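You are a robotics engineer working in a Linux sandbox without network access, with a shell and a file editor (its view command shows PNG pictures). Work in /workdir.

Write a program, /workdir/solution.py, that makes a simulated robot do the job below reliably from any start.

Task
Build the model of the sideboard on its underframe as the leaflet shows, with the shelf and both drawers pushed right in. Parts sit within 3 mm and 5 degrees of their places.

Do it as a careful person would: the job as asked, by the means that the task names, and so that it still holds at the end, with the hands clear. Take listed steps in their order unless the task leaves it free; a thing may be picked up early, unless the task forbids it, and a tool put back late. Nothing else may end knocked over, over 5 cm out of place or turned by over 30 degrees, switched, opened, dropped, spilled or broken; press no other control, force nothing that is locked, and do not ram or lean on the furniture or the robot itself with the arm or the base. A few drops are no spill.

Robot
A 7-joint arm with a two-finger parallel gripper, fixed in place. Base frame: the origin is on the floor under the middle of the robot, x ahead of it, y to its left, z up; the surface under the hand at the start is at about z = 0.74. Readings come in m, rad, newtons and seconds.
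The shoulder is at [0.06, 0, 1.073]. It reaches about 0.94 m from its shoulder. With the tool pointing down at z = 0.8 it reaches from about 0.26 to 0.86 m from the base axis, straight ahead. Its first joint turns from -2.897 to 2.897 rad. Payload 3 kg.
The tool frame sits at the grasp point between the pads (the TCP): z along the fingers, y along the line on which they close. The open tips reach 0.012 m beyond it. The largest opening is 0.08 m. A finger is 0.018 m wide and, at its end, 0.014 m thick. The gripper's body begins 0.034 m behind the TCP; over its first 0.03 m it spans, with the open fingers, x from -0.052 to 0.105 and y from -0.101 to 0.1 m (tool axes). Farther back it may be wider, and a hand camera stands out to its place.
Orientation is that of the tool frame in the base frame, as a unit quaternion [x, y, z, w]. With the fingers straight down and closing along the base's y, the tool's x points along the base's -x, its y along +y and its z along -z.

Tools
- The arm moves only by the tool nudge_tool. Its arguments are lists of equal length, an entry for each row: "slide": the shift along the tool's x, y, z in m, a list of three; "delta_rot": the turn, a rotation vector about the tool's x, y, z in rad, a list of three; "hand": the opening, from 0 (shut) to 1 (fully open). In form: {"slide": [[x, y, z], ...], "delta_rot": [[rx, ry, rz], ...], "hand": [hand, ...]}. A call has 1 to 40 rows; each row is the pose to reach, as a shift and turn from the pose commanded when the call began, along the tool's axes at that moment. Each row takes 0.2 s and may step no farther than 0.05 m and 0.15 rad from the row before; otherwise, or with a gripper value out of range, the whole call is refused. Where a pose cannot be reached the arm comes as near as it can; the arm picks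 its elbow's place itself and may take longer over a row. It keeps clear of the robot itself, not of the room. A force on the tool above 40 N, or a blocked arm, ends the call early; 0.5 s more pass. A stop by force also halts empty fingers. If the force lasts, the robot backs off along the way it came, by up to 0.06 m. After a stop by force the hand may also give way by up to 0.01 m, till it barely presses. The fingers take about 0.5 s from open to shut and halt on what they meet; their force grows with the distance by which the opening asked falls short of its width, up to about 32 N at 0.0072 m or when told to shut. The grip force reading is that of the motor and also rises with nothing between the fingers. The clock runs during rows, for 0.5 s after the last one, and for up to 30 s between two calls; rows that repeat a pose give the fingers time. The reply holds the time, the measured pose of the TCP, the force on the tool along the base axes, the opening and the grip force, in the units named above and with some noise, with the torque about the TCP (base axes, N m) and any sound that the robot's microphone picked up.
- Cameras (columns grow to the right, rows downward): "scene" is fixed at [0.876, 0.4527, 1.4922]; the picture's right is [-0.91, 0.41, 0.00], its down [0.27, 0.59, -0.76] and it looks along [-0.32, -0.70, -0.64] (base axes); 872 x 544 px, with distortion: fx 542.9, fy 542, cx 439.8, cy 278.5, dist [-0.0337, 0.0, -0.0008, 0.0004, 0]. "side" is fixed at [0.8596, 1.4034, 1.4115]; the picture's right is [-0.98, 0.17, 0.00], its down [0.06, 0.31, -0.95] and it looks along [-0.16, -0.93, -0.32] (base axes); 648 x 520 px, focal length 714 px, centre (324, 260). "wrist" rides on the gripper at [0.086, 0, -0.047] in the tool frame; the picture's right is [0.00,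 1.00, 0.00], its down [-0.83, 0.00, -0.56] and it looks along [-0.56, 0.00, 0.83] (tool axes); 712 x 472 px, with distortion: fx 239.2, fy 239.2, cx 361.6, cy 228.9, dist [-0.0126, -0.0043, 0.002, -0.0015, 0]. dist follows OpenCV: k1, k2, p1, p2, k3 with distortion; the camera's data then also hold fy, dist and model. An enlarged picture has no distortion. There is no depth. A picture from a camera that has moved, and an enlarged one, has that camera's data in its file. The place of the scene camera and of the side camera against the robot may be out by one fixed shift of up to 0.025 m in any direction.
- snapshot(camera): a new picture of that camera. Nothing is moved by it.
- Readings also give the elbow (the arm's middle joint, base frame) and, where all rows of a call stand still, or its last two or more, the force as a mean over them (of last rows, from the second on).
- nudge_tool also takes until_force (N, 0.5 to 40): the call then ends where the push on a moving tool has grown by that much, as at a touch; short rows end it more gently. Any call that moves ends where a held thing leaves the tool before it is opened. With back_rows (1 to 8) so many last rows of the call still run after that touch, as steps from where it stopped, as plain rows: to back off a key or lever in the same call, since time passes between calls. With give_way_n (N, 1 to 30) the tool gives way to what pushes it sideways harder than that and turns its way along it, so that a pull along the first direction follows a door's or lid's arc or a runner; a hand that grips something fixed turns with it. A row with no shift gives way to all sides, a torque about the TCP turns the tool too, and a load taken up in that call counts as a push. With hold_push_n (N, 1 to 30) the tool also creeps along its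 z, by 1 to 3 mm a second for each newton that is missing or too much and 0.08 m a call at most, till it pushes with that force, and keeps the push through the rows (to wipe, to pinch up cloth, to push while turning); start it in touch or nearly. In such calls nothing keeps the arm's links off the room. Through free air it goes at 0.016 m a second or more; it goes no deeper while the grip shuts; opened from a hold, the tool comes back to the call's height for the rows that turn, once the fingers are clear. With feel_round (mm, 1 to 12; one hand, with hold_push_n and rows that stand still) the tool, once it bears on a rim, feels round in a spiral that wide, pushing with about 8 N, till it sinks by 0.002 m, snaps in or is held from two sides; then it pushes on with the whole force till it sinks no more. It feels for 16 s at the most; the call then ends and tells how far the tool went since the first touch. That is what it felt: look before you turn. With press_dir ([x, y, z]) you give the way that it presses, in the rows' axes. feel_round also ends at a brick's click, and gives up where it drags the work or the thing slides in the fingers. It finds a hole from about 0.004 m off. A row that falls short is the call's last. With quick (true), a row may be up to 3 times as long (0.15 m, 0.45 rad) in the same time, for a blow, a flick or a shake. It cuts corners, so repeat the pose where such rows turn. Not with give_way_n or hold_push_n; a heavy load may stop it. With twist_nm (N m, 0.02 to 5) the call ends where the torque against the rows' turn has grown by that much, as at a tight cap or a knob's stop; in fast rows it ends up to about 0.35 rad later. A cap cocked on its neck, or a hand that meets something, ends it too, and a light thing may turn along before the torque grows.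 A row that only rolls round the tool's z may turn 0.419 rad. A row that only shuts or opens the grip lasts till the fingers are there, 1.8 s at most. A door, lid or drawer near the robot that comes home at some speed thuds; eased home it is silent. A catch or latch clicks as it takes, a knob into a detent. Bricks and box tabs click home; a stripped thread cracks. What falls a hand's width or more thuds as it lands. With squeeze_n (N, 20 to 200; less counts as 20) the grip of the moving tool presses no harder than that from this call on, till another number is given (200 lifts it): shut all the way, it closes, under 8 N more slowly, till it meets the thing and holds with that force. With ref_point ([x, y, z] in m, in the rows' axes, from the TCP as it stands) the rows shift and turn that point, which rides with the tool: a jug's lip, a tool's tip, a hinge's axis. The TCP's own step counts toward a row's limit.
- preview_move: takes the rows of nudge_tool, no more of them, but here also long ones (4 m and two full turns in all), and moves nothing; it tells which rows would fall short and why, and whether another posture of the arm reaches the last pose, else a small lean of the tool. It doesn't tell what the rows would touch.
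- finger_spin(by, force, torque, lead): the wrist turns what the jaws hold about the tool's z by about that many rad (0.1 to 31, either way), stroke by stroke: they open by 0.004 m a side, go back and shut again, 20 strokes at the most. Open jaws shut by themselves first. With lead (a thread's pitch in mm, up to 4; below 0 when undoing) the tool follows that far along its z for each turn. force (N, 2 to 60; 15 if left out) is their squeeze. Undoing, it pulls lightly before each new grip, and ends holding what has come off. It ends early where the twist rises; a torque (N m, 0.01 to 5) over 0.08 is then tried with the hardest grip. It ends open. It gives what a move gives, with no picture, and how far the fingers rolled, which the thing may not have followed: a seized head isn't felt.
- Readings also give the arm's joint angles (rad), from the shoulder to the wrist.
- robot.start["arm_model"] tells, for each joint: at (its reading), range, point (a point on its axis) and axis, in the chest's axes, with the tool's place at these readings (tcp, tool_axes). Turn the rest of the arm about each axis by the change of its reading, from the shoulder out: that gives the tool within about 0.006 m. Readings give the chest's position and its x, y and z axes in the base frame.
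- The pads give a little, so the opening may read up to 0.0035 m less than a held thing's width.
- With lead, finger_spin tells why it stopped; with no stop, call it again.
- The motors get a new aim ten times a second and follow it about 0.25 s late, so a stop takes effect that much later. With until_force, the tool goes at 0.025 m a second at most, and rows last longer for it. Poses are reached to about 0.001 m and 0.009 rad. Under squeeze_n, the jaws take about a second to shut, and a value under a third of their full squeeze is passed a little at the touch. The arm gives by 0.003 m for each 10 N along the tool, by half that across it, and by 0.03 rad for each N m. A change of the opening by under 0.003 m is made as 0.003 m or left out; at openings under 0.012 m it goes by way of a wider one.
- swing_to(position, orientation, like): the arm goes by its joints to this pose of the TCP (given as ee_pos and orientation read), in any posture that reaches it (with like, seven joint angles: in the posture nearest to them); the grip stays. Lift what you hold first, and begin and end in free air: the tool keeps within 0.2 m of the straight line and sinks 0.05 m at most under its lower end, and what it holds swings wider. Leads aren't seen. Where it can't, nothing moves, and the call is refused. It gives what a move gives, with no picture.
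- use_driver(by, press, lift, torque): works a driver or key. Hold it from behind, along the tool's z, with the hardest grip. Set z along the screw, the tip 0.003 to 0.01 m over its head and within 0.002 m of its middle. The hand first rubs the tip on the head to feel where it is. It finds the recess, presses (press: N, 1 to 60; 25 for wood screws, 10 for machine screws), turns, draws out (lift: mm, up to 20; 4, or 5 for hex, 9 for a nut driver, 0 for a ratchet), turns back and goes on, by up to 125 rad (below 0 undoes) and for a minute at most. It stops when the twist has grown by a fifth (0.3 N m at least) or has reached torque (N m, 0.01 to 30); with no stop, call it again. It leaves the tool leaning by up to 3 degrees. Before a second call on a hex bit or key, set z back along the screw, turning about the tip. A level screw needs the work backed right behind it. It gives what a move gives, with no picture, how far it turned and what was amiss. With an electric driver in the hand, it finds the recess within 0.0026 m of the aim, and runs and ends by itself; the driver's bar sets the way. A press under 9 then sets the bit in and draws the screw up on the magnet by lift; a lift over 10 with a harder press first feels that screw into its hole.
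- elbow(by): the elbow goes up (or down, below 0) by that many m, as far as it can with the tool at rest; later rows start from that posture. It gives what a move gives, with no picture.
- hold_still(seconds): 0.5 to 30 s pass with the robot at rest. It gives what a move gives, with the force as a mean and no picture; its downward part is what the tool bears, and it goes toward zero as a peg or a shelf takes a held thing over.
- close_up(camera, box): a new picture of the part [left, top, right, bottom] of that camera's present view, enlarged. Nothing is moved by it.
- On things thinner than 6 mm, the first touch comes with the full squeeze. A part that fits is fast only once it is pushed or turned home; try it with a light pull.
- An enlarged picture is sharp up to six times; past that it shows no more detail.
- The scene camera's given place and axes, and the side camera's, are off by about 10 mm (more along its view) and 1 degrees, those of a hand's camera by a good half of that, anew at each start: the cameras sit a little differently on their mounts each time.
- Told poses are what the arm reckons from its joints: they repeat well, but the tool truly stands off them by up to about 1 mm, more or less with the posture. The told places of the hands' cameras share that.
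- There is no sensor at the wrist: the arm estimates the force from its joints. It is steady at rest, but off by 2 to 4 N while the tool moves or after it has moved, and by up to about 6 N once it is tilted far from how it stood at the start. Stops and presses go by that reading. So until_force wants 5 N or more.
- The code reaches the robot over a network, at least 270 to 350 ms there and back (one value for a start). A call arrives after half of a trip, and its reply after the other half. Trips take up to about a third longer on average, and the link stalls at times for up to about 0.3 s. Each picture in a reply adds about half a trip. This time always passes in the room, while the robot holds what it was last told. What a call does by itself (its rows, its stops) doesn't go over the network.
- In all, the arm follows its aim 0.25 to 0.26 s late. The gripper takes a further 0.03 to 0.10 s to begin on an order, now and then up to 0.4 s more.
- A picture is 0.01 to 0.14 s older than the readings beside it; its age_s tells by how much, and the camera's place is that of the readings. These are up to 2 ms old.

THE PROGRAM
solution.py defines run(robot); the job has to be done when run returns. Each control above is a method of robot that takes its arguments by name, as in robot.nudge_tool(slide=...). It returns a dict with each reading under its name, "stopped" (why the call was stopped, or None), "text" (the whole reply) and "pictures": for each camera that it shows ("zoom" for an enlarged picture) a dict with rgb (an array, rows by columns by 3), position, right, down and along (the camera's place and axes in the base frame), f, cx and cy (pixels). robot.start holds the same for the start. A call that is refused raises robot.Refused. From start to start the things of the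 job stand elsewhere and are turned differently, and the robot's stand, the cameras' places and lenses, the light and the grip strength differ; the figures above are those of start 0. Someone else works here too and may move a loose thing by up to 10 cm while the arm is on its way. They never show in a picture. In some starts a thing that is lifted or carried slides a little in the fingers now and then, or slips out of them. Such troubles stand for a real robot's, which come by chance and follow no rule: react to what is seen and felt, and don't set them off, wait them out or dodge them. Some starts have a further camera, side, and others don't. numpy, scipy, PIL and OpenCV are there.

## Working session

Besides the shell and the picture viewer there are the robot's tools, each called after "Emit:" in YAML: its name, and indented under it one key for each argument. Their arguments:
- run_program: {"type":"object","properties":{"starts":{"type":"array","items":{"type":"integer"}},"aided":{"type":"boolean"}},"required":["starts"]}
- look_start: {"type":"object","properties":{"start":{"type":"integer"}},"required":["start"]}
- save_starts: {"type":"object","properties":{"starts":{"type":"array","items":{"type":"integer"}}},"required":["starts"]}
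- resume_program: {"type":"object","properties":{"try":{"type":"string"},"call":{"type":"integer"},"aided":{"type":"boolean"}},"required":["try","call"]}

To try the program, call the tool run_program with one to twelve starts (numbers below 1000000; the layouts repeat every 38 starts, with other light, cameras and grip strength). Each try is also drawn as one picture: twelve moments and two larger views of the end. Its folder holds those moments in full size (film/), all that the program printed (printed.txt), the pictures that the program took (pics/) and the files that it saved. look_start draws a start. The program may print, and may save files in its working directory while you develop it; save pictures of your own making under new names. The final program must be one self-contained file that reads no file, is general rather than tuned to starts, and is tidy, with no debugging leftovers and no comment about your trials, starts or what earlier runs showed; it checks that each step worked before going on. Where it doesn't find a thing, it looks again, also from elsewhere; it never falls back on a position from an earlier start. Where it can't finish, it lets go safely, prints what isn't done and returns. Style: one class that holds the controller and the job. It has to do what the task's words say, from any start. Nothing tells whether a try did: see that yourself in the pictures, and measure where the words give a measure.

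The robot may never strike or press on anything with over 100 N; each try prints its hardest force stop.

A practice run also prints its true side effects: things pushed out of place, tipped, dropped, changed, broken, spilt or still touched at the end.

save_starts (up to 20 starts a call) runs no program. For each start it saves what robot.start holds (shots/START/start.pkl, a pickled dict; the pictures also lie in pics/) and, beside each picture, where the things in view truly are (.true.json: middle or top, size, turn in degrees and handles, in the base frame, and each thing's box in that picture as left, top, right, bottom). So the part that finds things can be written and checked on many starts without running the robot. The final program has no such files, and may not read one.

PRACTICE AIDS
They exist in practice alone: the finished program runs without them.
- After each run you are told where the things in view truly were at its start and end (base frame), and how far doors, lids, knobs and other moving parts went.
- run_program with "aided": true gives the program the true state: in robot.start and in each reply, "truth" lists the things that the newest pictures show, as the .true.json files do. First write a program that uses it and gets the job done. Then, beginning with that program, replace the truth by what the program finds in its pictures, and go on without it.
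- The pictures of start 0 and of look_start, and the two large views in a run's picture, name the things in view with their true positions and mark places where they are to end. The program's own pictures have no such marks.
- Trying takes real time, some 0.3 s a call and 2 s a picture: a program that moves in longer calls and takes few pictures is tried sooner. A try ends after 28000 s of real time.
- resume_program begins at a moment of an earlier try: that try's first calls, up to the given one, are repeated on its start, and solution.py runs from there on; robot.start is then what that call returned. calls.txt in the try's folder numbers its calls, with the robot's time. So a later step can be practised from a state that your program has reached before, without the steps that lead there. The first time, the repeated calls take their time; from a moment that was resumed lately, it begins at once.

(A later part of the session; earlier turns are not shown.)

Emit:
run_program:
  starts: [48,64,65,66,68,70,72,73,74,75,76,79]

```text
start 48: the program ran to its end; ended at 1047 s after 507 calls; force stops 0; side effects: none; picture: runs/044_start48/film.png
truly, at the start (base frame, m): model underframe middle [0.461, -0.285, 0.762], turned -135.0 degrees; bottom board middle [0.455, -0.051, 0.746], turned -134.0 degrees; top board middle [0.418, 0.027, 0.746], turned -135.0 degrees; bottom board middle [0.192, -0.317, 0.746], turned 45.0 degrees; top board middle [0.116, -0.277, 0.746], turned -131.0 degrees; upright middle [0.738, -0.142, 0.801], turned 131.0 degrees; upright middle [0.761, -0.168, 0.801], turned 131.0 degrees; grooved upright middle [0.692, -0.089, 0.801], turned 131.0 degrees; grooved upright middle [0.715, -0.115, 0.801], turned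 131.0 degrees; upright middle [0.784, -0.194, 0.801], turned 131.0 degrees; wide back panel middle [0.144, -0.603, 0.795], turned -112.0 degrees; narrow back panel middle [0.176, -0.616, 0.795], turned -112.0 degrees; narrow back panel middle [0.209, -0.629, 0.795], turned -112.0 degrees; wide back panel middle [0.241, -0.642, 0.795], turned -112.0 degrees; striped model door middle [0.079, -0.577, 0.795], turned -112.0 degrees; striped model door middle [0.111, -0.59, 0.795], turned -112.0 degrees
truly, at the end (base frame, m): model underframe middle [0.461, -0.287, 0.762], turned -135.0 degrees; bottom board middle [0.445, -0.272, 0.781], turned -135.0 degrees; top board middle [0.445, -0.272, 0.878], turned -135.0 degrees; bottom board middle [0.477, -0.303, 0.781], turned 45.0 degrees; top board middle [0.477, -0.304, 0.878], turned 45.0 degrees; upright middle [0.516, -0.233, 0.83], turned 45.0 degrees; upright middle [0.577, -0.173, 0.83], turned 45.0 degrees; grooved upright middle [0.461, -0.288, 0.83], turned -136.0 degrees; grooved upright middle [0.406, -0.343, 0.83], turned 45.0 degrees; upright middle [0.346, -0.403, 0.83], turned 45.0 degrees; wide back panel middle [0.574, -0.23, 0.828], turned 45.0 degrees; narrow back panel middle [0.516, -0.287, 0.828], turned 45.0 degrees; narrow back panel middle [0.461, -0.343, 0.828], turned 45.0 degrees; wide back panel middle [0.403, -0.4, 0.828], turned -135.0 degrees; striped model door middle [0.519, -0.175, 0.828], turned 45.0 degrees; striped model door middle [0.348, -0.345, 0.828], turned -135.0 degrees
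The sideboard is built.

start 64: the program ran to its end; ended at 1309 s after 670 calls; force stops 0; side effects: none; picture: runs/044_start64/film.png
truly, at the start (base frame, m): model underframe middle [0.439, 0.383, 0.762], turned -52.0 degrees; bottom board middle [0.228, 0.429, 0.746], turned -44.0 degrees; top board middle [0.16, 0.357, 0.746], turned -44.0 degrees; bottom board middle [0.514, 0.145, 0.746], turned 137.0 degrees; top board middle [0.448, 0.065, 0.746], turned -46.0 degrees; upright middle [0.203, 0.714, 0.801], turned -144.0 degrees; upright middle [0.231, 0.734, 0.801], turned -144.0 degrees; grooved upright middle [0.146, 0.673, 0.801], turned -144.0 degrees; grooved upright middle [0.175, 0.693, 0.801], turned -144.0 degrees; upright middle [0.26, 0.754, 0.801], turned -144.0 degrees; wide back panel middle [0.745, 0.11, 0.795], turned -36.0 degrees; narrow back panel middle [0.765, 0.138, 0.795], turned -36.0 degrees; narrow back panel middle [0.786, 0.167, 0.795], turned -36.0 degrees; wide back panel middle [0.807, 0.195, 0.795], turned -36.0 degrees; striped model door middle [0.704, 0.054, 0.795], turned -36.0 degrees; striped model door middle [0.724, 0.082, 0.795], turned -36.0 degrees
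truly, at the end (base frame, m): model underframe middle [0.441, 0.383, 0.762], turned -53.0 degrees; bottom board middle [0.459, 0.397, 0.781], turned 127.0 degrees; top board middle [0.459, 0.397, 0.878], turned -53.0 degrees; bottom board middle [0.423, 0.37, 0.781], turned -53.0 degrees; top board middle [0.423, 0.37, 0.878], turned 127.0 degrees; upright middle [0.394, 0.445, 0.83], turned 127.0 degrees; upright middle [0.342, 0.513, 0.83], turned 127.0 degrees; grooved upright middle [0.441, 0.384, 0.83], turned -53.0 degrees; grooved upright middle [0.488, 0.321, 0.83], turned 127.0 degrees; upright middle [0.54, 0.254, 0.83], turned 127.0 degrees; wide back panel middle [0.399, 0.502, 0.828], turned 127.0 degrees; narrow back panel middle [0.448, 0.438, 0.828], turned 127.0 degrees; narrow back panel middle [0.496, 0.376, 0.828], turned 127.0 degrees; wide back panel middle [0.544, 0.311, 0.828], turned -53.0 degrees; striped model door middle [0.337, 0.456, 0.828], turned 127.0 degrees; striped model door middle [0.483, 0.264, 0.828], turned -53.0 degrees
The sideboard is built.

start 65: the program ran to its end; ended at 844 s after 372 calls; force stops 0; side effects: none; picture: runs/044_start65/film.png
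truly, at the start (base frame, m): model underframe middle [0.518, 0.4, 0.762], turned 158.0 degrees; bottom board middle [0.208, 0.487, 0.746], turned -46.0 degrees; top board middle [0.162, 0.384, 0.746], turned -40.0 degrees; bottom board middle [0.537, 0.167, 0.746], turned 134.0 degrees; top board middle [0.435, 0.136, 0.746], turned -49.0 degrees; upright middle [0.226, 0.711, 0.801], turned -117.0 degrees; upright middle [0.242, 0.743, 0.801], turned -117.0 degrees; grooved upright middle [0.195, 0.649, 0.801], turned -117.0 degrees; grooved upright middle [0.21, 0.68, 0.801], turned -117.0 degrees; upright middle [0.258, 0.774, 0.801], turned -117.0 degrees; wide back panel middle [0.777, 0.168, 0.795], turned -33.0 degrees; narrow back panel middle [0.796, 0.198, 0.795], turned -33.0 degrees; narrow back panel middle [0.815, 0.227, 0.795], turned -33.0 degrees; wide back panel middle [0.834, 0.257, 0.795], turned -33.0 degrees; striped model door middle [0.74, 0.109, 0.795], turned -33.0 degrees; striped model door middle [0.758, 0.139, 0.795], turned -33.0 degrees
truly, at the end (base frame, m): model underframe middle [0.518, 0.399, 0.762], turned 158.0 degrees; bottom board middle [0.527, 0.42, 0.781], turned 158.0 degrees; top board middle [0.162, 0.384, 0.746], turned -40.0 degrees; bottom board middle [0.51, 0.378, 0.781], turned -22.0 degrees; top board middle [0.435, 0.136, 0.746], turned -49.0 degrees; upright middle [0.446, 0.429, 0.83], turned 158.0 degrees; upright middle [0.368, 0.461, 0.83], turned 158.0 degrees; grooved upright middle [0.518, 0.399, 0.83], turned -22.0 degrees; grooved upright middle [0.59, 0.369, 0.83], turned 158.0 degrees; upright middle [0.669, 0.337, 0.83], turned 158.0 degrees; wide back panel middle [0.421, 0.481, 0.828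], turned -22.0 degrees; narrow back panel middle [0.494, 0.445, 0.828], turned -22.0 degrees; narrow back panel middle [0.569, 0.42, 0.828], turned -22.0 degrees; wide back panel middle [0.709, 0.408, 0.742], turned 60.0 degrees; striped model door middle [0.74, 0.109, 0.795], turned -32.0 degrees; striped model door middle [0.759, 0.139, 0.795], turned -32.0 degrees
Stopped: the hand has no room to take the wide panel. Not done: back panel, door, door, back top board, front top board, shelf, lower drawer, upper drawer.

start 66: the program ran to its end; ended at 1051 s after 512 calls; force stops 0; side effects: none; picture: runs/044_start66/film.png
truly, at the start (base frame, m): model underframe middle [0.43, -0.342, 0.762], turned 35.0 degrees; bottom board middle [0.508, -0.092, 0.746], turned -140.0 degrees; top board middle [0.421, -0.047, 0.746], turned -132.0 degrees; bottom board middle [0.224, -0.379, 0.746], turned 48.0 degrees; top board middle [0.109, -0.342, 0.746], turned -134.0 degrees; upright middle [0.738, -0.113, 0.801], turned 144.0 degrees; upright middle [0.766, -0.133, 0.801], turned 144.0 degrees; grooved upright middle [0.681, -0.072, 0.801], turned 144.0 degrees; grooved upright middle [0.709, -0.092, 0.801], turned 144.0 degrees; upright middle [0.794, -0.154, 0.801], turned 144.0 degrees; wide back panel middle [0.184, -0.649, 0.795], turned -119.0 degrees; narrow back panel middle [0.215, -0.666, 0.795], turned -119.0 degrees; narrow back panel middle [0.246, -0.682, 0.795], turned -119.0 degrees; wide back panel middle [0.277, -0.699, 0.795], turned -119.0 degrees; striped model door middle [0.123, -0.615, 0.795], turned -119.0 degrees; striped model door middle [0.154, -0.632, 0.795], turned -119.0 degrees
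truly, at the end (base frame, m): model underframe middle [0.43, -0.343, 0.762], turned 35.0 degrees; bottom board middle [0.417, -0.324, 0.781], turned -145.0 degrees; top board middle [0.417, -0.325, 0.878], turned -145.0 degrees; bottom board middle [0.443, -0.361, 0.781], turned 35.0 degrees; top board middle [0.443, -0.362, 0.878], turned 35.0 degrees; upright middle [0.494, -0.298, 0.83], turned 35.0 degrees; upright middle [0.564, -0.25, 0.83], turned 35.0 degrees; grooved upright middle [0.43, -0.343, 0.83], turned -145.0 degrees; grooved upright middle [0.366, -0.388, 0.83], turned 35.0 degrees; upright middle [0.296, -0.437, 0.83], turned 35.0 degrees; wide back panel middle [0.551, -0.305, 0.828], turned 35.0 degrees; narrow back panel middle [0.484, -0.352, 0.828], turned 35.0 degrees; narrow back panel middle [0.421, -0.397, 0.828], turned 35.0 degrees; wide back panel middle [0.354, -0.444, 0.828], turned -145.0 degrees; striped model door middle [0.507, -0.242, 0.828], turned 35.0 degrees; striped model door middle [0.309, -0.38, 0.828], turned -145.0 degrees
The sideboard is built.

start 68: the program ran to its end; ended at 1459 s after 722 calls; force stops 0; side effects: none; picture: runs/044_start68/film.png
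truly, at the start (base frame, m): model underframe middle [0.347, 0.484, 0.762], turned -34.0 degrees; bottom board middle [0.091, 0.569, 0.746], turned -45.0 degrees; top board middle [0.071, 0.482, 0.746], turned -40.0 degrees; bottom board middle [0.386, 0.26, 0.746], turned 136.0 degrees; top board middle [0.335, 0.185, 0.746], turned -42.0 degrees; upright middle [0.125, 0.783, 0.801], turned -134.0 degrees; upright middle [0.149, 0.808, 0.801], turned -134.0 degrees; grooved upright middle [0.076, 0.732, 0.801], turned -134.0 degrees; grooved upright middle [0.101, 0.757, 0.801], turned -134.0 degrees; upright middle [0.173, 0.833, 0.801], turned -134.0 degrees; wide back panel middle [0.687, 0.267, 0.795], turned -69.0 degrees; narrow back panel middle [0.72, 0.279, 0.795], turned -69.0 degrees; narrow back panel middle [0.753, 0.292, 0.795], turned -69.0 degrees; wide back panel middle [0.785, 0.304, 0.795], turned -69.0 degrees; striped model door middle [0.622, 0.242, 0.795], turned -69.0 degrees; striped model door middle [0.654, 0.254, 0.795], turned -69.0 degrees
truly, at the end (base frame, m): model underframe middle [0.348, 0.484, 0.762], turned -34.0 degrees; bottom board middle [0.336, 0.466, 0.781], turned -34.0 degrees; top board middle [0.336, 0.466, 0.878], turned -34.0 degrees; bottom board middle [0.361, 0.503, 0.781], turned 146.0 degrees; top board middle [0.362, 0.504, 0.878], turned 146.0 degrees; upright middle [0.284, 0.529, 0.83], turned 146.0 degrees; upright middle [0.214, 0.577, 0.83], turned -34.0 degrees; grooved upright middle [0.349, 0.485, 0.83], turned -34.0 degrees; grooved upright middle [0.413, 0.44, 0.83], turned 146.0 degrees; upright middle [0.483, 0.392, 0.83], turned 145.0 degrees; wide back panel middle [0.271, 0.584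, 0.828], turned -35.0 degrees; narrow back panel middle [0.338, 0.538, 0.828], turned -35.0 degrees; narrow back panel middle [0.403, 0.495, 0.828], turned -34.0 degrees; wide back panel middle [0.47, 0.448, 0.828], turned 145.0 degrees; striped model door middle [0.227, 0.521, 0.828], turned -35.0 degrees; striped model door middle [0.426, 0.384, 0.828], turned 146.0 degrees
The sideboard is built.

start 70: the program ran to its end; ended at 1522 s after 711 calls; force stops 0; side effects: none; picture: runs/044_start70/film.png
truly, at the start (base frame, m): model underframe middle [0.61, 0.051, 0.762], turned 66.0 degrees; bottom board middle [0.46, 0.213, 0.746], turned -90.0 degrees; top board middle [0.368, 0.27, 0.746], turned -92.0 degrees; bottom board middle [0.439, -0.164, 0.746], turned 93.0 degrees; top board middle [0.353, -0.155, 0.745], turned -87.0 degrees; upright middle [0.681, 0.411, 0.801], turned 179.0 degrees; upright middle [0.716, 0.41, 0.801], turned 179.0 degrees; grooved upright middle [0.611, 0.413, 0.801], turned 179.0 degrees; grooved upright middle [0.646, 0.412, 0.801], turned 179.0 degrees; upright middle [0.751, 0.409, 0.801], turned 179.0 degrees; wide back panel middle [0.679, -0.359, 0.795], turned -99.0 degrees; narrow back panel middle [0.714, -0.364, 0.795], turned -99.0 degrees; narrow back panel middle [0.748, -0.37, 0.795], turned -99.0 degrees; wide back panel middle [0.783, -0.375, 0.795], turned -99.0 degrees; striped model door middle [0.61, -0.348, 0.795], turned -99.0 degrees; striped model door middle [0.644, -0.354, 0.795], turned -99.0 degrees
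truly, at the end (base frame, m): model underframe middle [0.611, 0.051, 0.762], turned 65.0 degrees; bottom board middle [0.591, 0.06, 0.781], turned -115.0 degrees; top board middle [0.591, 0.06, 0.878], turned -115.0 degrees; bottom board middle [0.632, 0.042, 0.781], turned 65.0 degrees; top board middle [0.632, 0.041, 0.878], turned 65.0 degrees; upright middle [0.644, 0.122, 0.83], turned -115.0 degrees; upright middle [0.679, 0.199, 0.83], turned 65.0 degrees; grooved upright middle [0.611, 0.051, 0.83], turned -115.0 degrees; grooved upright middle [0.579, -0.021, 0.83], turned 66.0 degrees; upright middle [0.543, -0.098, 0.83], turned -115.0 degrees; wide back panel middle [0.696, 0.144, 0.828], turned 65.0 degrees; narrow back panel middle [0.663, 0.071, 0.828], turned 65.0 degrees; narrow back panel middle [0.631, -0.001, 0.828], turned 65.0 degrees; wide back panel middle [0.596, -0.075, 0.828], turned -115.0 degrees; striped model door middle [0.626, 0.177, 0.828], turned 65.0 degrees; striped model door middle [0.526, -0.043, 0.828], turned -115.0 degrees
The sideboard is built.

start 72: the program ran to its end; ended at 1045 s after 528 calls; force stops 0; side effects: none; picture: runs/044_start72/film.png
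truly, at the start (base frame, m): model underframe middle [0.564, 0.037, 0.762], turned -64.0 degrees; bottom board middle [0.421, 0.23, 0.746], turned -90.0 degrees; top board middle [0.338, 0.25, 0.746], turned -93.0 degrees; bottom board middle [0.414, -0.175, 0.746], turned 89.0 degrees; top board middle [0.329, -0.153, 0.746], turned -87.0 degrees; upright middle [0.588, 0.466, 0.801], turned 174.0 degrees; upright middle [0.622, 0.462, 0.801], turned 174.0 degrees; grooved upright middle [0.518, 0.474, 0.801], turned 174.0 degrees; grooved upright middle [0.553, 0.47, 0.801], turned 174.0 degrees; upright middle [0.657, 0.458, 0.801], turned 174.0 degrees; wide back panel middle [0.651, -0.348, 0.795], turned -101.0 degrees; narrow back panel middle [0.686, -0.355, 0.795], turned -101.0 degrees; narrow back panel middle [0.72, -0.362, 0.795], turned -101.0 degrees; wide back panel middle [0.754, -0.369, 0.795], turned -101.0 degrees; striped model door middle [0.583, -0.335, 0.795], turned -101.0 degrees; striped model door middle [0.617, -0.341, 0.795], turned -101.0 degrees
truly, at the end (base frame, m): model underframe middle [0.565, 0.036, 0.762], turned -64.0 degrees; bottom board middle [0.545, 0.027, 0.781], turned -64.0 degrees; top board middle [0.545, 0.027, 0.878], turned 116.0 degrees; bottom board middle [0.585, 0.046, 0.781], turned 116.0 degrees; top board middle [0.586, 0.047, 0.878], turned -64.0 degrees; upright middle [0.531, 0.107, 0.83], turned 116.0 degrees; upright middle [0.494, 0.183, 0.83], turned 116.0 degrees; grooved upright middle [0.565, 0.037, 0.83], turned -65.0 degrees; grooved upright middle [0.599, -0.034, 0.83], turned 116.0 degrees; upright middle [0.636, -0.11, 0.83], turned 116.0 degrees; wide back panel middle [0.547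, 0.162, 0.828], turned -64.0 degrees; narrow back panel middle [0.583, 0.089, 0.828], turned -64.0 degrees; narrow back panel middle [0.617, 0.019, 0.828], turned -64.0 degrees; wide back panel middle [0.652, -0.055, 0.828], turned -64.0 degrees; striped model door middle [0.478, 0.128, 0.828], turned -64.0 degrees; striped model door middle [0.582, -0.089, 0.828], turned -64.0 degrees
The sideboard is built.

start 73: the program ran to its end; ended at 784 s after 297 calls; force stops 0; side effects: none; picture: runs/044_start73/film.png
truly, at the start (base frame, m): model underframe middle [0.539, -0.365, 0.762], turned -139.0 degrees; bottom board middle [0.58, -0.133, 0.746], turned -136.0 degrees; top board middle [0.537, -0.072, 0.746], turned -132.0 degrees; bottom board middle [0.328, -0.417, 0.746], turned 45.0 degrees; top board middle [0.217, -0.383, 0.746], turned -131.0 degrees; upright middle [0.849, -0.176, 0.801], turned 131.0 degrees; upright middle [0.872, -0.203, 0.801], turned 131.0 degrees; grooved upright middle [0.803, -0.124, 0.801], turned 131.0 degrees; grooved upright middle [0.826, -0.15, 0.801], turned 131.0 degrees; upright middle [0.895, -0.229, 0.801], turned 131.0 degrees; wide back panel middle [0.267, -0.687, 0.795], turned -124.0 degrees; narrow back panel middle [0.296, -0.707, 0.795], turned -124.0 degrees; narrow back panel middle [0.325, -0.726, 0.795], turned -124.0 degrees; wide back panel middle [0.354, -0.746, 0.795], turned -124.0 degrees; striped model door middle [0.209, -0.648, 0.795], turned -124.0 degrees; striped model door middle [0.238, -0.668, 0.795], turned -124.0 degrees
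truly, at the end (base frame, m): model underframe middle [0.539, -0.366, 0.762], turned -139.0 degrees; bottom board middle [0.524, -0.349, 0.781], turned -139.0 degrees; top board middle [0.537, -0.072, 0.746], turned -132.0 degrees; bottom board middle [0.554, -0.383, 0.781], turned 41.0 degrees; top board middle [0.217, -0.383, 0.746], turned -131.0 degrees; upright middle [0.848, -0.176, 0.801], turned 131.0 degrees; upright middle [0.871, -0.203, 0.801], turned 131.0 degrees; grooved upright middle [0.647, -0.389, 0.763], turned 130.0 degrees; grooved upright middle [0.825, -0.15, 0.801], turned 131.0 degrees; upright middle [0.894, -0.229, 0.801], turned 131.0 degrees; wide back panel middle [0.267, -0.687, 0.795], turned -124.0 degrees; narrow back panel middle [0.296, -0.707, 0.795], turned -124.0 degrees; narrow back panel middle [0.325, -0.726, 0.795], turned -124.0 degrees; wide back panel middle [0.354, -0.746, 0.795], turned -124.0 degrees; striped model door middle [0.209, -0.648, 0.795], turned -124.0 degrees; striped model door middle [0.238, -0.668, 0.795], turned -124.0 degrees
Stopped: the upright rack can't be made out. Not done: grooved upright, grooved upright, upright, upright, upright, back panel, back panel, back panel, back panel, door, door, back top board, front top board, shelf, lower drawer, upper drawer.

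start 74: the program ran to its end; ended at 1088 s after 542 calls; force stops 0; side effects: none; picture: runs/044_start74/film.png
truly, at the start (base frame, m): model underframe middle [0.563, 0.086, 0.762], turned -103.0 degrees; bottom board middle [0.419, 0.272, 0.746], turned -92.0 degrees; top board middle [0.346, 0.29, 0.746], turned -91.0 degrees; bottom board middle [0.403, -0.167, 0.746], turned 90.0 degrees; top board middle [0.322, -0.181, 0.746], turned -93.0 degrees; upright middle [0.562, 0.458, 0.801], turned 169.0 degrees; upright middle [0.597, 0.451, 0.801], turned 169.0 degrees; grooved upright middle [0.494, 0.472, 0.801], turned 169.0 degrees; grooved upright middle [0.528, 0.465, 0.801], turned 169.0 degrees; upright middle [0.631, 0.444, 0.801], turned 169.0 degrees; wide back panel middle [0.675, -0.244, 0.795], turned -97.0 degrees; narrow back panel middle [0.709, -0.248, 0.795], turned -97.0 degrees; narrow back panel middle [0.744, -0.252, 0.795], turned -97.0 degrees; wide back panel middle [0.779, -0.256, 0.795], turned -97.0 degrees; striped model door middle [0.605, -0.236, 0.795], turned -97.0 degrees; striped model door middle [0.64, -0.24, 0.795], turned -97.0 degrees
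truly, at the end (base frame, m): model underframe middle [0.563, 0.086, 0.762], turned -103.0 degrees; bottom board middle [0.542, 0.091, 0.781], turned -104.0 degrees; top board middle [0.542, 0.091, 0.878], turned -104.0 degrees; bottom board middle [0.585, 0.08, 0.781], turned 76.0 degrees; top board middle [0.586, 0.08, 0.878], turned 76.0 degrees; upright middle [0.582, 0.161, 0.83], turned 77.0 degrees; upright middle [0.602, 0.244, 0.83], turned 76.0 degrees; grooved upright middle [0.564, 0.086, 0.83], turned -104.0 degrees; grooved upright middle [0.545, 0.009, 0.83], turned 77.0 degrees; upright middle [0.526, -0.073, 0.83], turned 76.0 degrees; wide back panel middle [0.629, 0.193, 0.828], turned 76.0 degrees; narrow back panel middle [0.61, 0.114, 0.828], turned 76.0 degrees; narrow back panel middle [0.593, 0.038, 0.828], turned 76.0 degrees; wide back panel middle [0.573, -0.041, 0.828], turned 76.0 degrees; striped model door middle [0.554, 0.211, 0.828], turned 76.0 degrees; striped model door middle [0.497, -0.023, 0.828], turned 77.0 degrees
The sideboard is built.

start 75: the program ran to its end; ended at 1082 s after 511 calls; force stops 0; side effects: none; picture: runs/044_start75/film.png
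truly, at the start (base frame, m): model underframe middle [0.392, 0.423, 0.762], turned -38.0 degrees; bottom board middle [0.152, 0.522, 0.746], turned -45.0 degrees; top board middle [0.098, 0.439, 0.746], turned -51.0 degrees; bottom board middle [0.415, 0.223, 0.746], turned 135.0 degrees; top board middle [0.39, 0.136, 0.746], turned -47.0 degrees; upright middle [0.13, 0.746, 0.801], turned -143.0 degrees; upright middle [0.158, 0.767, 0.801], turned -143.0 degrees; grooved upright middle [0.074, 0.704, 0.801], turned -143.0 degrees; grooved upright middle [0.102, 0.725, 0.801], turned -143.0 degrees; upright middle [0.186, 0.789, 0.801], turned -143.0 degrees; wide back panel middle [0.733, 0.25, 0.795], turned -55.0 degrees; narrow back panel middle [0.761, 0.269, 0.795], turned -55.0 degrees; narrow back panel middle [0.79, 0.289, 0.795], turned -55.0 degrees; wide back panel middle [0.819, 0.309, 0.795], turned -55.0 degrees; striped model door middle [0.675, 0.21, 0.795], turned -55.0 degrees; striped model door middle [0.704, 0.23, 0.795], turned -55.0 degrees
truly, at the end (base frame, m): model underframe middle [0.394, 0.424, 0.762], turned -38.0 degrees; bottom board middle [0.381, 0.406, 0.781], turned -38.0 degrees; top board middle [0.381, 0.406, 0.878], turned 142.0 degrees; bottom board middle [0.408, 0.442, 0.781], turned 142.0 degrees; top board middle [0.409, 0.442, 0.878], turned -38.0 degrees; upright middle [0.333, 0.472, 0.83], turned 143.0 degrees; upright middle [0.266, 0.524, 0.83], turned 142.0 degrees; grooved upright middle [0.394, 0.424, 0.83], turned -38.0 degrees; grooved upright middle [0.457, 0.376, 0.83], turned 142.0 degrees; upright middle [0.523, 0.324, 0.83], turned 142.0 degrees; wide back panel middle [0.323, 0.528, 0.828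], turned 142.0 degrees; narrow back panel middle [0.388, 0.478, 0.828], turned 142.0 degrees; narrow back panel middle [0.45, 0.431, 0.828], turned -38.0 degrees; wide back panel middle [0.514, 0.38, 0.828], turned 142.0 degrees; striped model door middle [0.276, 0.466, 0.828], turned 142.0 degrees; striped model door middle [0.466, 0.319, 0.828], turned -37.0 degrees
The sideboard is built.

start 76: the program ran to its end; ended at 1302 s after 642 calls; force stops 0; side effects: none; picture: runs/044_start76/film.png
truly, at the start (base frame, m): model underframe middle [0.464, -0.271, 0.762], turned 49.0 degrees; bottom board middle [0.548, -0.023, 0.746], turned -136.0 degrees; top board middle [0.483, 0.018, 0.746], turned -137.0 degrees; bottom board middle [0.23, -0.359, 0.746], turned 48.0 degrees; top board middle [0.189, -0.275, 0.746], turned -132.0 degrees; upright middle [0.835, -0.076, 0.801], turned 156.0 degrees; upright middle [0.867, -0.091, 0.801], turned 156.0 degrees; grooved upright middle [0.771, -0.048, 0.801], turned 156.0 degrees; grooved upright middle [0.803, -0.062, 0.801], turned 156.0 degrees; upright middle [0.899, -0.105, 0.801], turned 156.0 degrees; wide back panel middle [0.268, -0.612, 0.795], turned -157.0 degrees; narrow back panel middle [0.282, -0.644, 0.795], turned -157.0 degrees; narrow back panel middle [0.296, -0.676, 0.795], turned -157.0 degrees; wide back panel middle [0.31, -0.708, 0.795], turned -157.0 degrees; striped model door middle [0.241, -0.547, 0.795], turned -157.0 degrees; striped model door middle [0.255, -0.58, 0.795], turned -157.0 degrees
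truly, at the end (base frame, m): model underframe middle [0.463, -0.273, 0.762], turned 49.0 degrees; bottom board middle [0.446, -0.258, 0.781], turned -131.0 degrees; top board middle [0.446, -0.258, 0.878], turned -131.0 degrees; bottom board middle [0.48, -0.288, 0.781], turned 49.0 degrees; top board middle [0.48, -0.288, 0.878], turned 49.0 degrees; upright middle [0.514, -0.214, 0.83], turned 49.0 degrees; upright middle [0.57, -0.15, 0.83], turned -131.0 degrees; grooved upright middle [0.463, -0.272, 0.83], turned -131.0 degrees; grooved upright middle [0.412, -0.332, 0.83], turned 49.0 degrees; upright middle [0.356, -0.396, 0.83], turned 49.0 degrees; wide back panel middle [0.571, -0.207, 0.828], turned 49.0 degrees; narrow back panel middle [0.518, -0.268, 0.828], turned 49.0 degrees; narrow back panel middle [0.467, -0.328, 0.828], turned 49.0 degrees; wide back panel middle [0.413, -0.389, 0.828], turned -131.0 degrees; striped model door middle [0.513, -0.156, 0.828], turned 49.0 degrees; striped model door middle [0.354, -0.338, 0.828], turned -131.0 degrees
The sideboard is built.

start 79: the program ran to its end; ended at 1008 s after 519 calls; force stops 0; side effects: none; picture: runs/044_start79/film.png
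truly, at the start (base frame, m): model underframe middle [0.488, -0.277, 0.762], turned -139.0 degrees; bottom board middle [0.543, -0.05, 0.746], turned -136.0 degrees; top board middle [0.478, -0.001, 0.746], turned -138.0 degrees; bottom board middle [0.257, -0.359, 0.746], turned 45.0 degrees; top board middle [0.169, -0.291, 0.746], turned -136.0 degrees; upright middle [0.777, 0.004, 0.801], turned 130.0 degrees; upright middle [0.799, -0.022, 0.801], turned 130.0 degrees; grooved upright middle [0.732, 0.058, 0.801], turned 130.0 degrees; grooved upright middle [0.754, 0.031, 0.801], turned 130.0 degrees; upright middle [0.822, -0.049, 0.801], turned 130.0 degrees; wide back panel middle [0.297, -0.631, 0.795], turned -129.0 degrees; narrow back panel middle [0.324, -0.653, 0.795], turned -129.0 degrees; narrow back panel middle [0.351, -0.675, 0.795], turned -129.0 degrees; wide back panel middle [0.379, -0.697, 0.795], turned -129.0 degrees; striped model door middle [0.242, -0.587, 0.795], turned -129.0 degrees; striped model door middle [0.269, -0.609, 0.795], turned -129.0 degrees
truly, at the end (base frame, m): model underframe middle [0.488, -0.277, 0.762], turned -139.0 degrees; bottom board middle [0.474, -0.26, 0.781], turned -140.0 degrees; top board middle [0.474, -0.26, 0.878], turned -140.0 degrees; bottom board middle [0.503, -0.294, 0.781], turned 40.0 degrees; top board middle [0.504, -0.295, 0.878], turned 40.0 degrees; upright middle [0.548, -0.227, 0.83], turned 40.0 degrees; upright middle [0.613, -0.172, 0.83], turned 40.0 degrees; grooved upright middle [0.489, -0.277, 0.83], turned -140.0 degrees; grooved upright middle [0.429, -0.328, 0.83], turned 41.0 degrees; upright middle [0.364, -0.383, 0.83], turned 40.0 degrees; wide back panel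 middle [0.605, -0.229, 0.828], turned 40.0 degrees; narrow back panel middle [0.543, -0.282, 0.828], turned 40.0 degrees; narrow back panel middle [0.485, -0.333, 0.828], turned 40.0 degrees; wide back panel middle [0.422, -0.385, 0.828], turned 40.0 degrees; striped model door middle [0.555, -0.17, 0.828], turned 40.0 degrees; striped model door middle [0.372, -0.326, 0.828], turned 40.0 degrees
The sideboard is built.
```

```bash
cd /workdir; ls runs | tail -20; wc -l src/*.py; grep -n "^CK" runs/044_start65/log.txt | tail -12; tail -60 runs/044_start65/log.txt | cut -c1-260
```

```text
040_start60
040_start61
040_start62
040_start63
040_start69
041_start50
042_start50
043_start62
044_start48
044_start64
044_start65
044_start66
044_start68
044_start70
044_start72
044_start73
044_start74
044_start75
044_start76
044_start79
    61 src/10_geom.py
   138 src/15_arm.py
    71 src/17_joints.py
   142 src/20_shapes.py
   131 src/25_kit.py
   180 src/30_vision.py
   182 src/35_find.py
   313 src/50_robot.py
   140 src/60_handle.py
   289 src/65_handle.py
   298 src/70_job.py
     4 src/80_run.py
    96 src/90_dev.py
  2045 total
113:CK 56 done 2 real 326
149:CK 73 done 3 real 400
193:CK 92 done 4 real 493
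237:CK 111 done 5 real 581
255:CK 119 lost real 617
333:CK 160 done 6 real 772
351:CK 168 lost real 811
480:CK 234 done 7 real 1050
523:CK 257 done 8 real 1155
565:CK 279 done 9 real 1244
607:CK 301 done 10 real 1331
681:CK 334 lost real 1459
 340 look f239 off [-0.71 0.27 -0.00 | -1.9 -0.6 0.1]
     plan cost 0.1 0 0
 341 t728 send n11  err [-0.06 0.10 -0.37 | -0.3 2.0 0.8] F[1.17, -1.4, 0.52] q1.0,0.3,-0.2,1.7,0.1,1.1,0.4 w14.0  
 342 look f239 off [-0.15 -0.03 -0.15 | -0.0 0.8 1.4]
NOTE seek wide panel 0.83 [491.58 458.39 779.28 | -31.2 68.2 1184.5] w552
MOUNT wide panel effort 5.81 polar [ 0.82  0.63  0.86 -1.2  -0.01  0.07]
NOTE near effort 4.60 [12.70 0.00 76.00 | -2902.5 0.0 1202.2] [ 0.82  0.65  0.85  3.51 -0.29  0.8 ]
NOTE drag [-0.    0.03  0.  ] [0.82 0.65 0.89 0.   0.   0.45] trouble 1.41 then 0.01
     plan cost 0.1 0 0
 343 t750 send n11  err [-0.00 -0.55 -0.20 | 1.7 -1.1 -2.3] F[-2.08, 0.28, -0.07] q0.9,0.7,-0.2,1.2,0.1,1.6,-0.0 w0.0  
 344 t752 send n4  err [0.10 -0.35 -0.70 | -0.9 -0.0 -2.1] F[-3.2, 0.3, -0.5] q0.9,0.8,-0.1,1.3,0.1,1.5,-0.0 w0.0  
 345 t755 send n10 {'until_force': 6} err [0.28 0.73 5.34 | 0.0 -1.8 -1.6] F[-1.6, -0.8, 1.1] q0.9,0.8,-0.1,1.3,0.1,1.5,-0.0 w0.0  stopped in row 9: the force on the tool changed by as much as was asked; the commanded pose now lies on the row's line, as far al
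       {'stopped in row 9': "the force on the tool changed by as much as was asked; the commanded pose now lies on the row's line, as far along as the tool got"}
 346 t757 send n7 {'hold_push_n': 6} err [-3.32 -4.04 -9.60 | -0.8 1.8 -0.2] F[-3.1, -1.2, 0.3] q0.9,0.9,-0.1,1.2,0.1,1.5,-0.0 w0.0  
 347 t759 send n6  err [0.30 -0.10 0.60 | 2.6 -1.0 -0.2] F[-2.6, 0.4, 0.5] q0.9,0.8,-0.1,1.1,0.1,1.7,-0.0 w0.0  
     plan cost 0.5 0 0
 348 t762 send n11  err [-0.06 0.60 0.03 | -3.8 2.3 6.1] F[-0.55, -0.61, 2.2] q0.8,0.2,-0.1,2.0,0.0,1.0,-0.5 w80.1  
 349 look f239 off [-0.34 0.40 -0.13 | -2.0 -1.3 1.4]
     plan cost 0.0 0 0
 350 t766 send n11  err [-0.01 -0.35 0.33 | 0.2 4.5 1.6] F[-0.38, -1.21, 0.92] q0.9,0.5,-0.1,1.5,0.1,1.2,-0.0 w80.1  
 351 look f239 off [-0.41 0.21 -0.15 | -1.4 -0.4 0.2]
     plan cost 0.0 0 0
 352 t770 send n11  err [0.21 -0.27 -0.24 | -1.4 -2.5 1.7] F[0.75, -0.98, 0.54] q1.1,0.2,-0.1,2.0,0.0,1.0,0.5 w80.1  
 353 look f239 off [0.13 0.09 0.03 | -1.7 1.6 0.6]
NOTE seek wide panel 0.96 [492.88 440.03 779.24 | -4.8 -8.8 1175.5] w349
MOUNT wide panel effort 5.89 polar [ 0.79  0.62  0.86 -1.19 -0.01 -0.01]
NOTE near effort 3.97 [0.00 0.00 88.00 | -0.0 -2879.8 -0.0] [ 0.79  0.62  0.87  0.38 -0.1   0.24]
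NOTE drag [0.03 0.07 0.  ] [ 0.79  0.61  0.89  0.52  0.   -0.45] trouble 1.43 then 0.01
     plan cost 0.2 0 0
 354 t791 send n13  err [-0.10 0.01 0.31 | -3.8 -5.0 -0.9] F[0.27, -1.14, 1.26] q0.8,0.2,-0.0,2.3,0.0,0.2,-0.5 w0.0  
 355 t793 send n4  err [0.60 0.61 -0.49 | 0.9 -1.4 0.5] F[0.9, -3.7, 2.0] q0.8,0.3,-0.0,2.3,0.1,0.1,-0.6 w0.0  
 356 t796 send n10 {'until_force': 6} err [0.77 0.68 6.81 | 3.6 -4.7 -0.1] F[0.4, -3.1, 0.7] q0.8,0.4,-0.0,2.3,0.1,0.0,-0.6 w0.0  stopped in row 10: the force on the tool changed by as much as was asked; the commanded pose now lies on the row's line, as far al
       {'stopped in row 10': "the force on the tool changed by as much as was asked; the commanded pose now lies on the row's line, as far along as the tool got"}
 357 t799 send n12 {'hold_push_n': 6} err [-1.59 -1.45 3.80 | -1.6 1.5 1.6] F[2.0, -2.1, 1.4] q0.9,0.5,-0.1,2.1,0.1,0.1,-0.5 w0.0  
 358 t801 send n6  err [0.20 -0.70 0.30 | 2.7 -0.3 0.4] F[0.3, -0.4, -0.4] q0.9,0.4,-0.1,2.1,0.0,0.3,-0.5 w0.0  
     plan cost 0.1 0 0
 359 t804 send n10  err [-0.67 0.19 0.43 | -1.1 1.7 -3.3] F[-0.08, -0.09, 0.34] q0.8,0.3,-0.2,1.8,0.0,1.1,-0.5 w80.1  
 360 look f239 off [-0.05 0.23 0.00 | -2.2 0.8 0.3]
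     plan cost 0.0 0 0
 361 t808 send n11  err [0.43 0.33 0.21 | -3.7 -1.6 2.0] F[-1.1, -1.21, 1.45] q0.9,0.6,-0.1,1.3,0.1,1.2,-0.0 w80.1  
 362 look f239 off [0.15 -0.01 0.00 | -1.3 0.7 0.7]
     plan cost 0.1 0 0
 363 t812 send n11  err [-0.27 0.15 -0.28 | -1.4 -2.5 0.3] F[1.61, -0.85, 2.28] q1.1,0.3,-0.1,1.8,0.0,1.1,0.5 w80.1  
 364 look f239 off [0.09 -0.16 -0.32 | -2.1 1.0 1.9]
NOTE seek wide panel 0.52 [621.21 432.59 742.42 | -1593.2 -904.9 -1593.3] w156
     plan cost 0.1 0 0
 365 t828 send n10  err [0.31 -0.28 -0.17 | -0.3 -6.0 -3.7] F[-0.72, -1.68, 1.32] q1.3,0.6,-0.2,1.3,0.1,1.2,1.1 w80.1  
 366 look f239 off [-0.13 -0.39 0.05 | -0.9 2.9 -0.6]
     plan cost 0.2 0 0
 367 t832 send n15  err [-0.34 0.18 -0.47 | -1.0 -2.6 -1.7] F[-0.34, 0.6, 1.45] q1.0,-0.0,-0.2,2.2,-0.0,1.0,0.0 w80.1  
 368 look f239 off [-0.15 -0.03 -0.17 | -2.2 0.9 1.3]
     plan cost 0.2 0 0
 369 t837 send n15  err [0.56 -0.11 -0.25 | 1.3 1.5 -0.3] F[-0.2, 0.62, -0.07] q0.7,0.6,-0.2,1.3,0.1,1.2,-1.3 w80.1  
 370 look f239 off [-0.24 0.34 -0.22 | 0.3 -1.4 1.1]
NOTE seek wide panel 0.88 [747.90 386.22 742.88 | -1917.4 512.0 1929.9] w527
MOUNT wide panel effort 49.25 polar [ 0.6   0.75  0.74  0.44 -1.41 -0.67]
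NOTE near effort 14.80 [-9.80 0.00 76.00 | 0.0 1570.8 0.0] [ 0.53  0.78  0.75 -1.06  0.01  0.  ]
     plan cost 0.4 0 0
 371 t844 send n16  err [-0.57 0.44 -0.17 | 6.3 -0.3 1.5] F[0.8, 0.28, 0.48] q0.8,-0.4,-0.3,2.5,-0.1,1.1,0.1 w80.1  
END real 1681
```

```bash
cd /workdir; grep -n "^CK" runs/044_start73/log.txt | tail -12; tail -80 runs/044_start73/log.txt | cut -c1-260
```

```text
28:CK 18 surveyed real 178
39:CK 24 lost real 223
93:CK 53 done 1 real 331
132:CK 71 done 2 real 399
150:CK 79 lost real 435
     plan cost 0.0 0 0
 254 t642 send n10  err [0.22 0.58 -0.16 | -2.2 -1.8 2.8] F[-0.71, -2.16, -1.67] q-0.2,0.6,0.0,1.3,-0.0,1.2,0.0 w59.8  
 255 look f239 off [-0.11 -0.23 0.00 | -1.3 0.4 3.0]
     plan cost 0.0 0 0
 256 t646 send n9  err [-0.26 0.48 0.16 | -0.6 -1.9 -1.0] F[-1.24, 0.06, -2.72] q-0.1,0.6,-0.0,1.3,0.0,1.2,0.5 w59.8  
 257 look f239 off [0.10 -0.06 0.27 | -0.6 -0.3 2.8]
NOTE seek upright rack 0.33 [956.55 -234.72 740.72 | -0.7 -3.5 -2418.0] w139
     plan cost 0.1 0 0
 258 t653 send n10  err [0.21 -0.10 0.46 | 0.0 0.0 1.4] F[-0.14, -1.4, -2.08] q0.1,0.6,-0.1,1.3,0.1,1.2,1.2 w59.8  
 259 look f239 off [0.43 -0.06 0.41 | -0.7 0.6 2.4]
     plan cost 0.2 0 0
 260 t658 send n12  err [0.28 0.16 0.16 | 0.5 4.0 -5.2] F[0.06, -0.34, -2.43] q-0.2,0.4,-0.0,1.6,0.0,1.1,0.0 w59.8  
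 261 look f239 off [-0.18 0.31 -0.00 | 0.1 0.1 4.3]
     plan cost 0.2 0 0
 262 t663 send n12  err [-0.40 0.06 -0.55 | 0.7 -1.9 -5.6] F[-1.17, -1.84, -1.94] q-0.6,0.6,0.1,1.3,-0.0,1.2,-1.2 w59.8 [-16.13 82.42 251.84 | -8.4 -1317.0 -18.8] 
 263 look f239 off [-0.22 0.15 0.00 | -0.8 -0.1 3.0]
NOTE seek upright rack 0.88 [859.71 -188.89 739.74 | 0.4 -1.6 -854.9] w1188
     plan cost 5.6 0 0
 264 t678 send n31  err [-0.06 -0.17 -0.33 | 4.5 -1.0 0.7] F[1.1, -2.6, -4.2] q1.0,1.5,-1.3,1.9,-0.0,-0.1,1.7 w59.8  
 265 look f239 off [-0.65 -0.00 0.02 | 2.3 -0.7 0.9]
     kept 0.86 w876 [-0.27 0.04 -0.09 | 0.5 -6.3 -0.1]
     middle 0.93 of 0.90
     hold sup 0.86 w875 d(tool) [-0.27 0.01 -0.09 | 0.5 -6.3 -0.1] doubt [0.09 0.06 0.08 1.13 1.38 1.06]
     locate upright rack sup 0.00 n0 d [-4.00 -4.00 0.00 | 0.0 0.0 -24.0]
     locate upright rack sup 0.00 n0 d [-12.00 -12.00 0.00 | 0.0 -0.0 -72.0]
     plan cost 2.1 0 0
 266 t687 send n24  err [0.42 0.16 0.17 | -3.9 -2.2 2.6] F[-0.53, 0.66, -2.61] q-0.4,0.6,0.0,1.3,-0.0,1.2,-0.5 w59.8 [-108.95 -6.66 252.28 | -386.3 -1272.3 -515.4] 
 267 look f239 off [0.05 0.09 -0.12 | -1.1 0.8 3.8]
     plan cost 0.0 0 0
 268 t691 send n9  err [0.07 0.17 0.27 | 4.2 1.5 1.4] F[-0.88, -0.37, -2.7] q-0.2,0.6,0.0,1.3,0.0,1.2,0.0 w59.8  
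 269 look f239 off [0.02 -0.19 -0.17 | -0.3 -1.8 3.7]
     plan cost 0.0 0 0
 270 t696 send n9  err [0.17 0.23 0.17 | -3.3 3.0 2.1] F[-1.05, -0.89, -1.77] q-0.0,0.6,-0.0,1.3,0.0,1.2,0.5 w59.8  
 271 look f239 off [-0.00 0.00 0.21 | -0.5 -0.3 3.2]
NOTE seek upright rack 0.33 [818.02 -84.72 740.05 | 1.0 1.3 -774.9] w55
     plan cost 0.1 0 0
 272 t702 send n10  err [0.24 0.13 0.37 | 2.2 3.4 2.0] F[-0.1, -0.92, -1.52] q0.1,0.6,-0.1,1.3,0.1,1.2,1.2 w59.8  
 273 look f239 off [0.44 -0.39 0.03 | -1.5 0.8 2.2]
     plan cost 0.2 0 0
 274 t708 send n12  err [-0.64 0.26 0.27 | 1.8 -2.2 -4.6] F[-0.38, -1.02, -2.47] q-0.2,0.4,-0.0,1.7,0.0,1.1,-0.0 w59.8  
 275 look f239 off [0.02 0.10 0.00 | -0.5 -0.3 3.0]
     plan cost 0.2 0 0
 276 t713 send n12  err [-0.10 -0.44 -0.22 | 1.2 2.6 1.3] F[0.68, 0.2, -1.5] q-0.5,0.6,0.0,1.3,-0.0,1.2,-1.2 w59.8 [-16.03 83.72 251.92 | -6.5 -1313.7 -11.6] 
 277 look f239 off [-0.16 0.00 0.01 | 1.1 0.4 4.2]
NOTE seek upright rack 0.88 [859.79 -188.98 739.56 | 0.1 -1.9 -855.6] w1137
     plan cost 6.1 0 0
 278 t727 send n31  err [0.41 -0.14 0.27 | -0.6 4.6 0.6] F[-0.3, -2.6, -2.5] q1.0,1.5,-1.3,1.9,-0.0,-0.1,1.6 w59.8  
 279 look f239 off [-0.22 -0.33 0.09 | 2.1 -0.2 1.7]
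     kept 0.91 w936 [0.28 0.06 0.18 | 2.1 -4.8 1.0]
     middle 0.96 of 0.90
     hold sup 0.91 w936 d(tool) [0.28 0.00 0.18 | 2.1 -4.8 1.0] doubt [0.08 0.06 0.07 1.09 1.43 0.99]
     locate upright rack sup 0.00 n0 d [-4.00 -4.00 -0.00 | -0.0 0.0 -24.0]
     locate upright rack sup 0.00 n0 d [-12.00 -12.00 0.00 | 0.0 -0.0 -72.0]
     plan cost 2.0 0 0
 280 t736 send n24  err [-0.56 -0.05 0.18 | 4.1 -1.8 2.7] F[0.41, 0.46, -3.02] q-0.4,0.6,0.0,1.3,0.0,1.2,-0.5 w59.8 [-108.15 -7.42 251.55 | -390.2 -1265.4 -513.1] 
 281 look f239 off [-0.06 -0.01 0.00 | 0.1 0.4 4.0]
     plan cost 0.0 0 0
 282 t740 send n10  err [-0.03 0.21 -0.05 | 0.0 0.0 -0.6] F[-0.7, -0.7, -2.15] q-0.2,0.6,-0.0,1.3,0.0,1.2,-0.0 w59.8  
 283 look f239 off [-0.01 -0.04 0.03 | -0.3 0.6 1.6]
     plan cost 0.0 0 0
 284 t745 send n9  err [-0.03 -0.03 0.38 | -1.1 -3.8 4.1] F[-1.57, -0.61, -2.97] q-0.0,0.6,-0.0,1.3,0.0,1.2,0.5 w59.8  
 285 look f239 off [-0.10 -0.00 0.08 | -0.1 -0.6 4.2]
NOTE seek upright rack 0.33 [956.61 -235.06 740.15 | 0.7 -3.0 -2433.2] w128
     plan cost 0.1 0 0
 286 t752 send n10  err [-0.17 -0.21 0.16 | 3.4 -2.2 2.1] F[-1.19, -0.17, -3.13] q0.1,0.6,-0.1,1.3,0.1,1.2,1.2 w59.8  
 287 look f239 off [0.34 -0.40 0.27 | 0.0 0.4 2.6]
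     plan cost 0.2 0 0
 288 t756 send n12  err [-0.18 0.23 -0.05 | 0.0 0.0 -0.6] F[-1.63, -1.33, -1.92] q-0.2,0.4,-0.0,1.7,0.0,1.1,-0.0 w59.8  
 289 look f239 off [0.05 -0.13 -0.35 | -1.5 -0.2 3.1]
     plan cost 0.2 0 0
 290 t762 send n12  err [-0.51 0.01 -0.34 | -3.1 -3.2 -0.5] F[-1.29, -1.24, -1.66] q-0.5,0.6,0.0,1.3,-0.0,1.2,-1.2 w59.8 [-15.93 83.16 250.92 | -0.6 -1307.2 -20.0] 
 291 look f239 off [-0.31 -0.23 -0.04 | -1.4 0.4 3.2]
NOTE seek upright rack 0.87 [859.89 -188.91 739.51 | 0.5 -2.7 -856.0] w1174
 293 t776 send n59 {'until_force': 6} err [0.74 1.01 69.98 | -8.0 -0.6 -0.5] F[-1.0, -0.8, -1.9] q-0.5,0.9,0.0,1.5,-0.0,0.8,-1.2 w59.8 [-17.59 82.89 31.78 | 1.5 -1312.4 -21.6] stopped in row 6: the force on the tool changed by as much as was asked; the command
       {'stopped in row 6': "the force on the tool changed by as much as was asked; the commanded pose now lies on the row's line, as far along as the tool got"}
 294 t777 send n1  err [0.00 -0.30 0.30 | 7.0 -1.7 -1.9] F[-0.96, -2.17, -1.08] q-0.5,0.9,0.0,1.5,-0.0,0.8,-1.2 w70.6  
 295 t779 send n6  err [-0.50 -0.50 0.60 | 7.0 -1.7 -1.9] F[-0.6, -1.4, -1.9] q-0.5,0.7,0.0,1.5,-0.0,0.9,-1.2 w70.6  
     plan cost 0.3 0 0
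 296 t783 send n15  err [-0.13 -1.57 1.08 | 4.4 0.9 3.3] F[-1.76, 0.06, -1.74] q-0.4,-0.4,-0.1,2.5,-0.0,1.1,0.0 w70.6  
END real 1575
```

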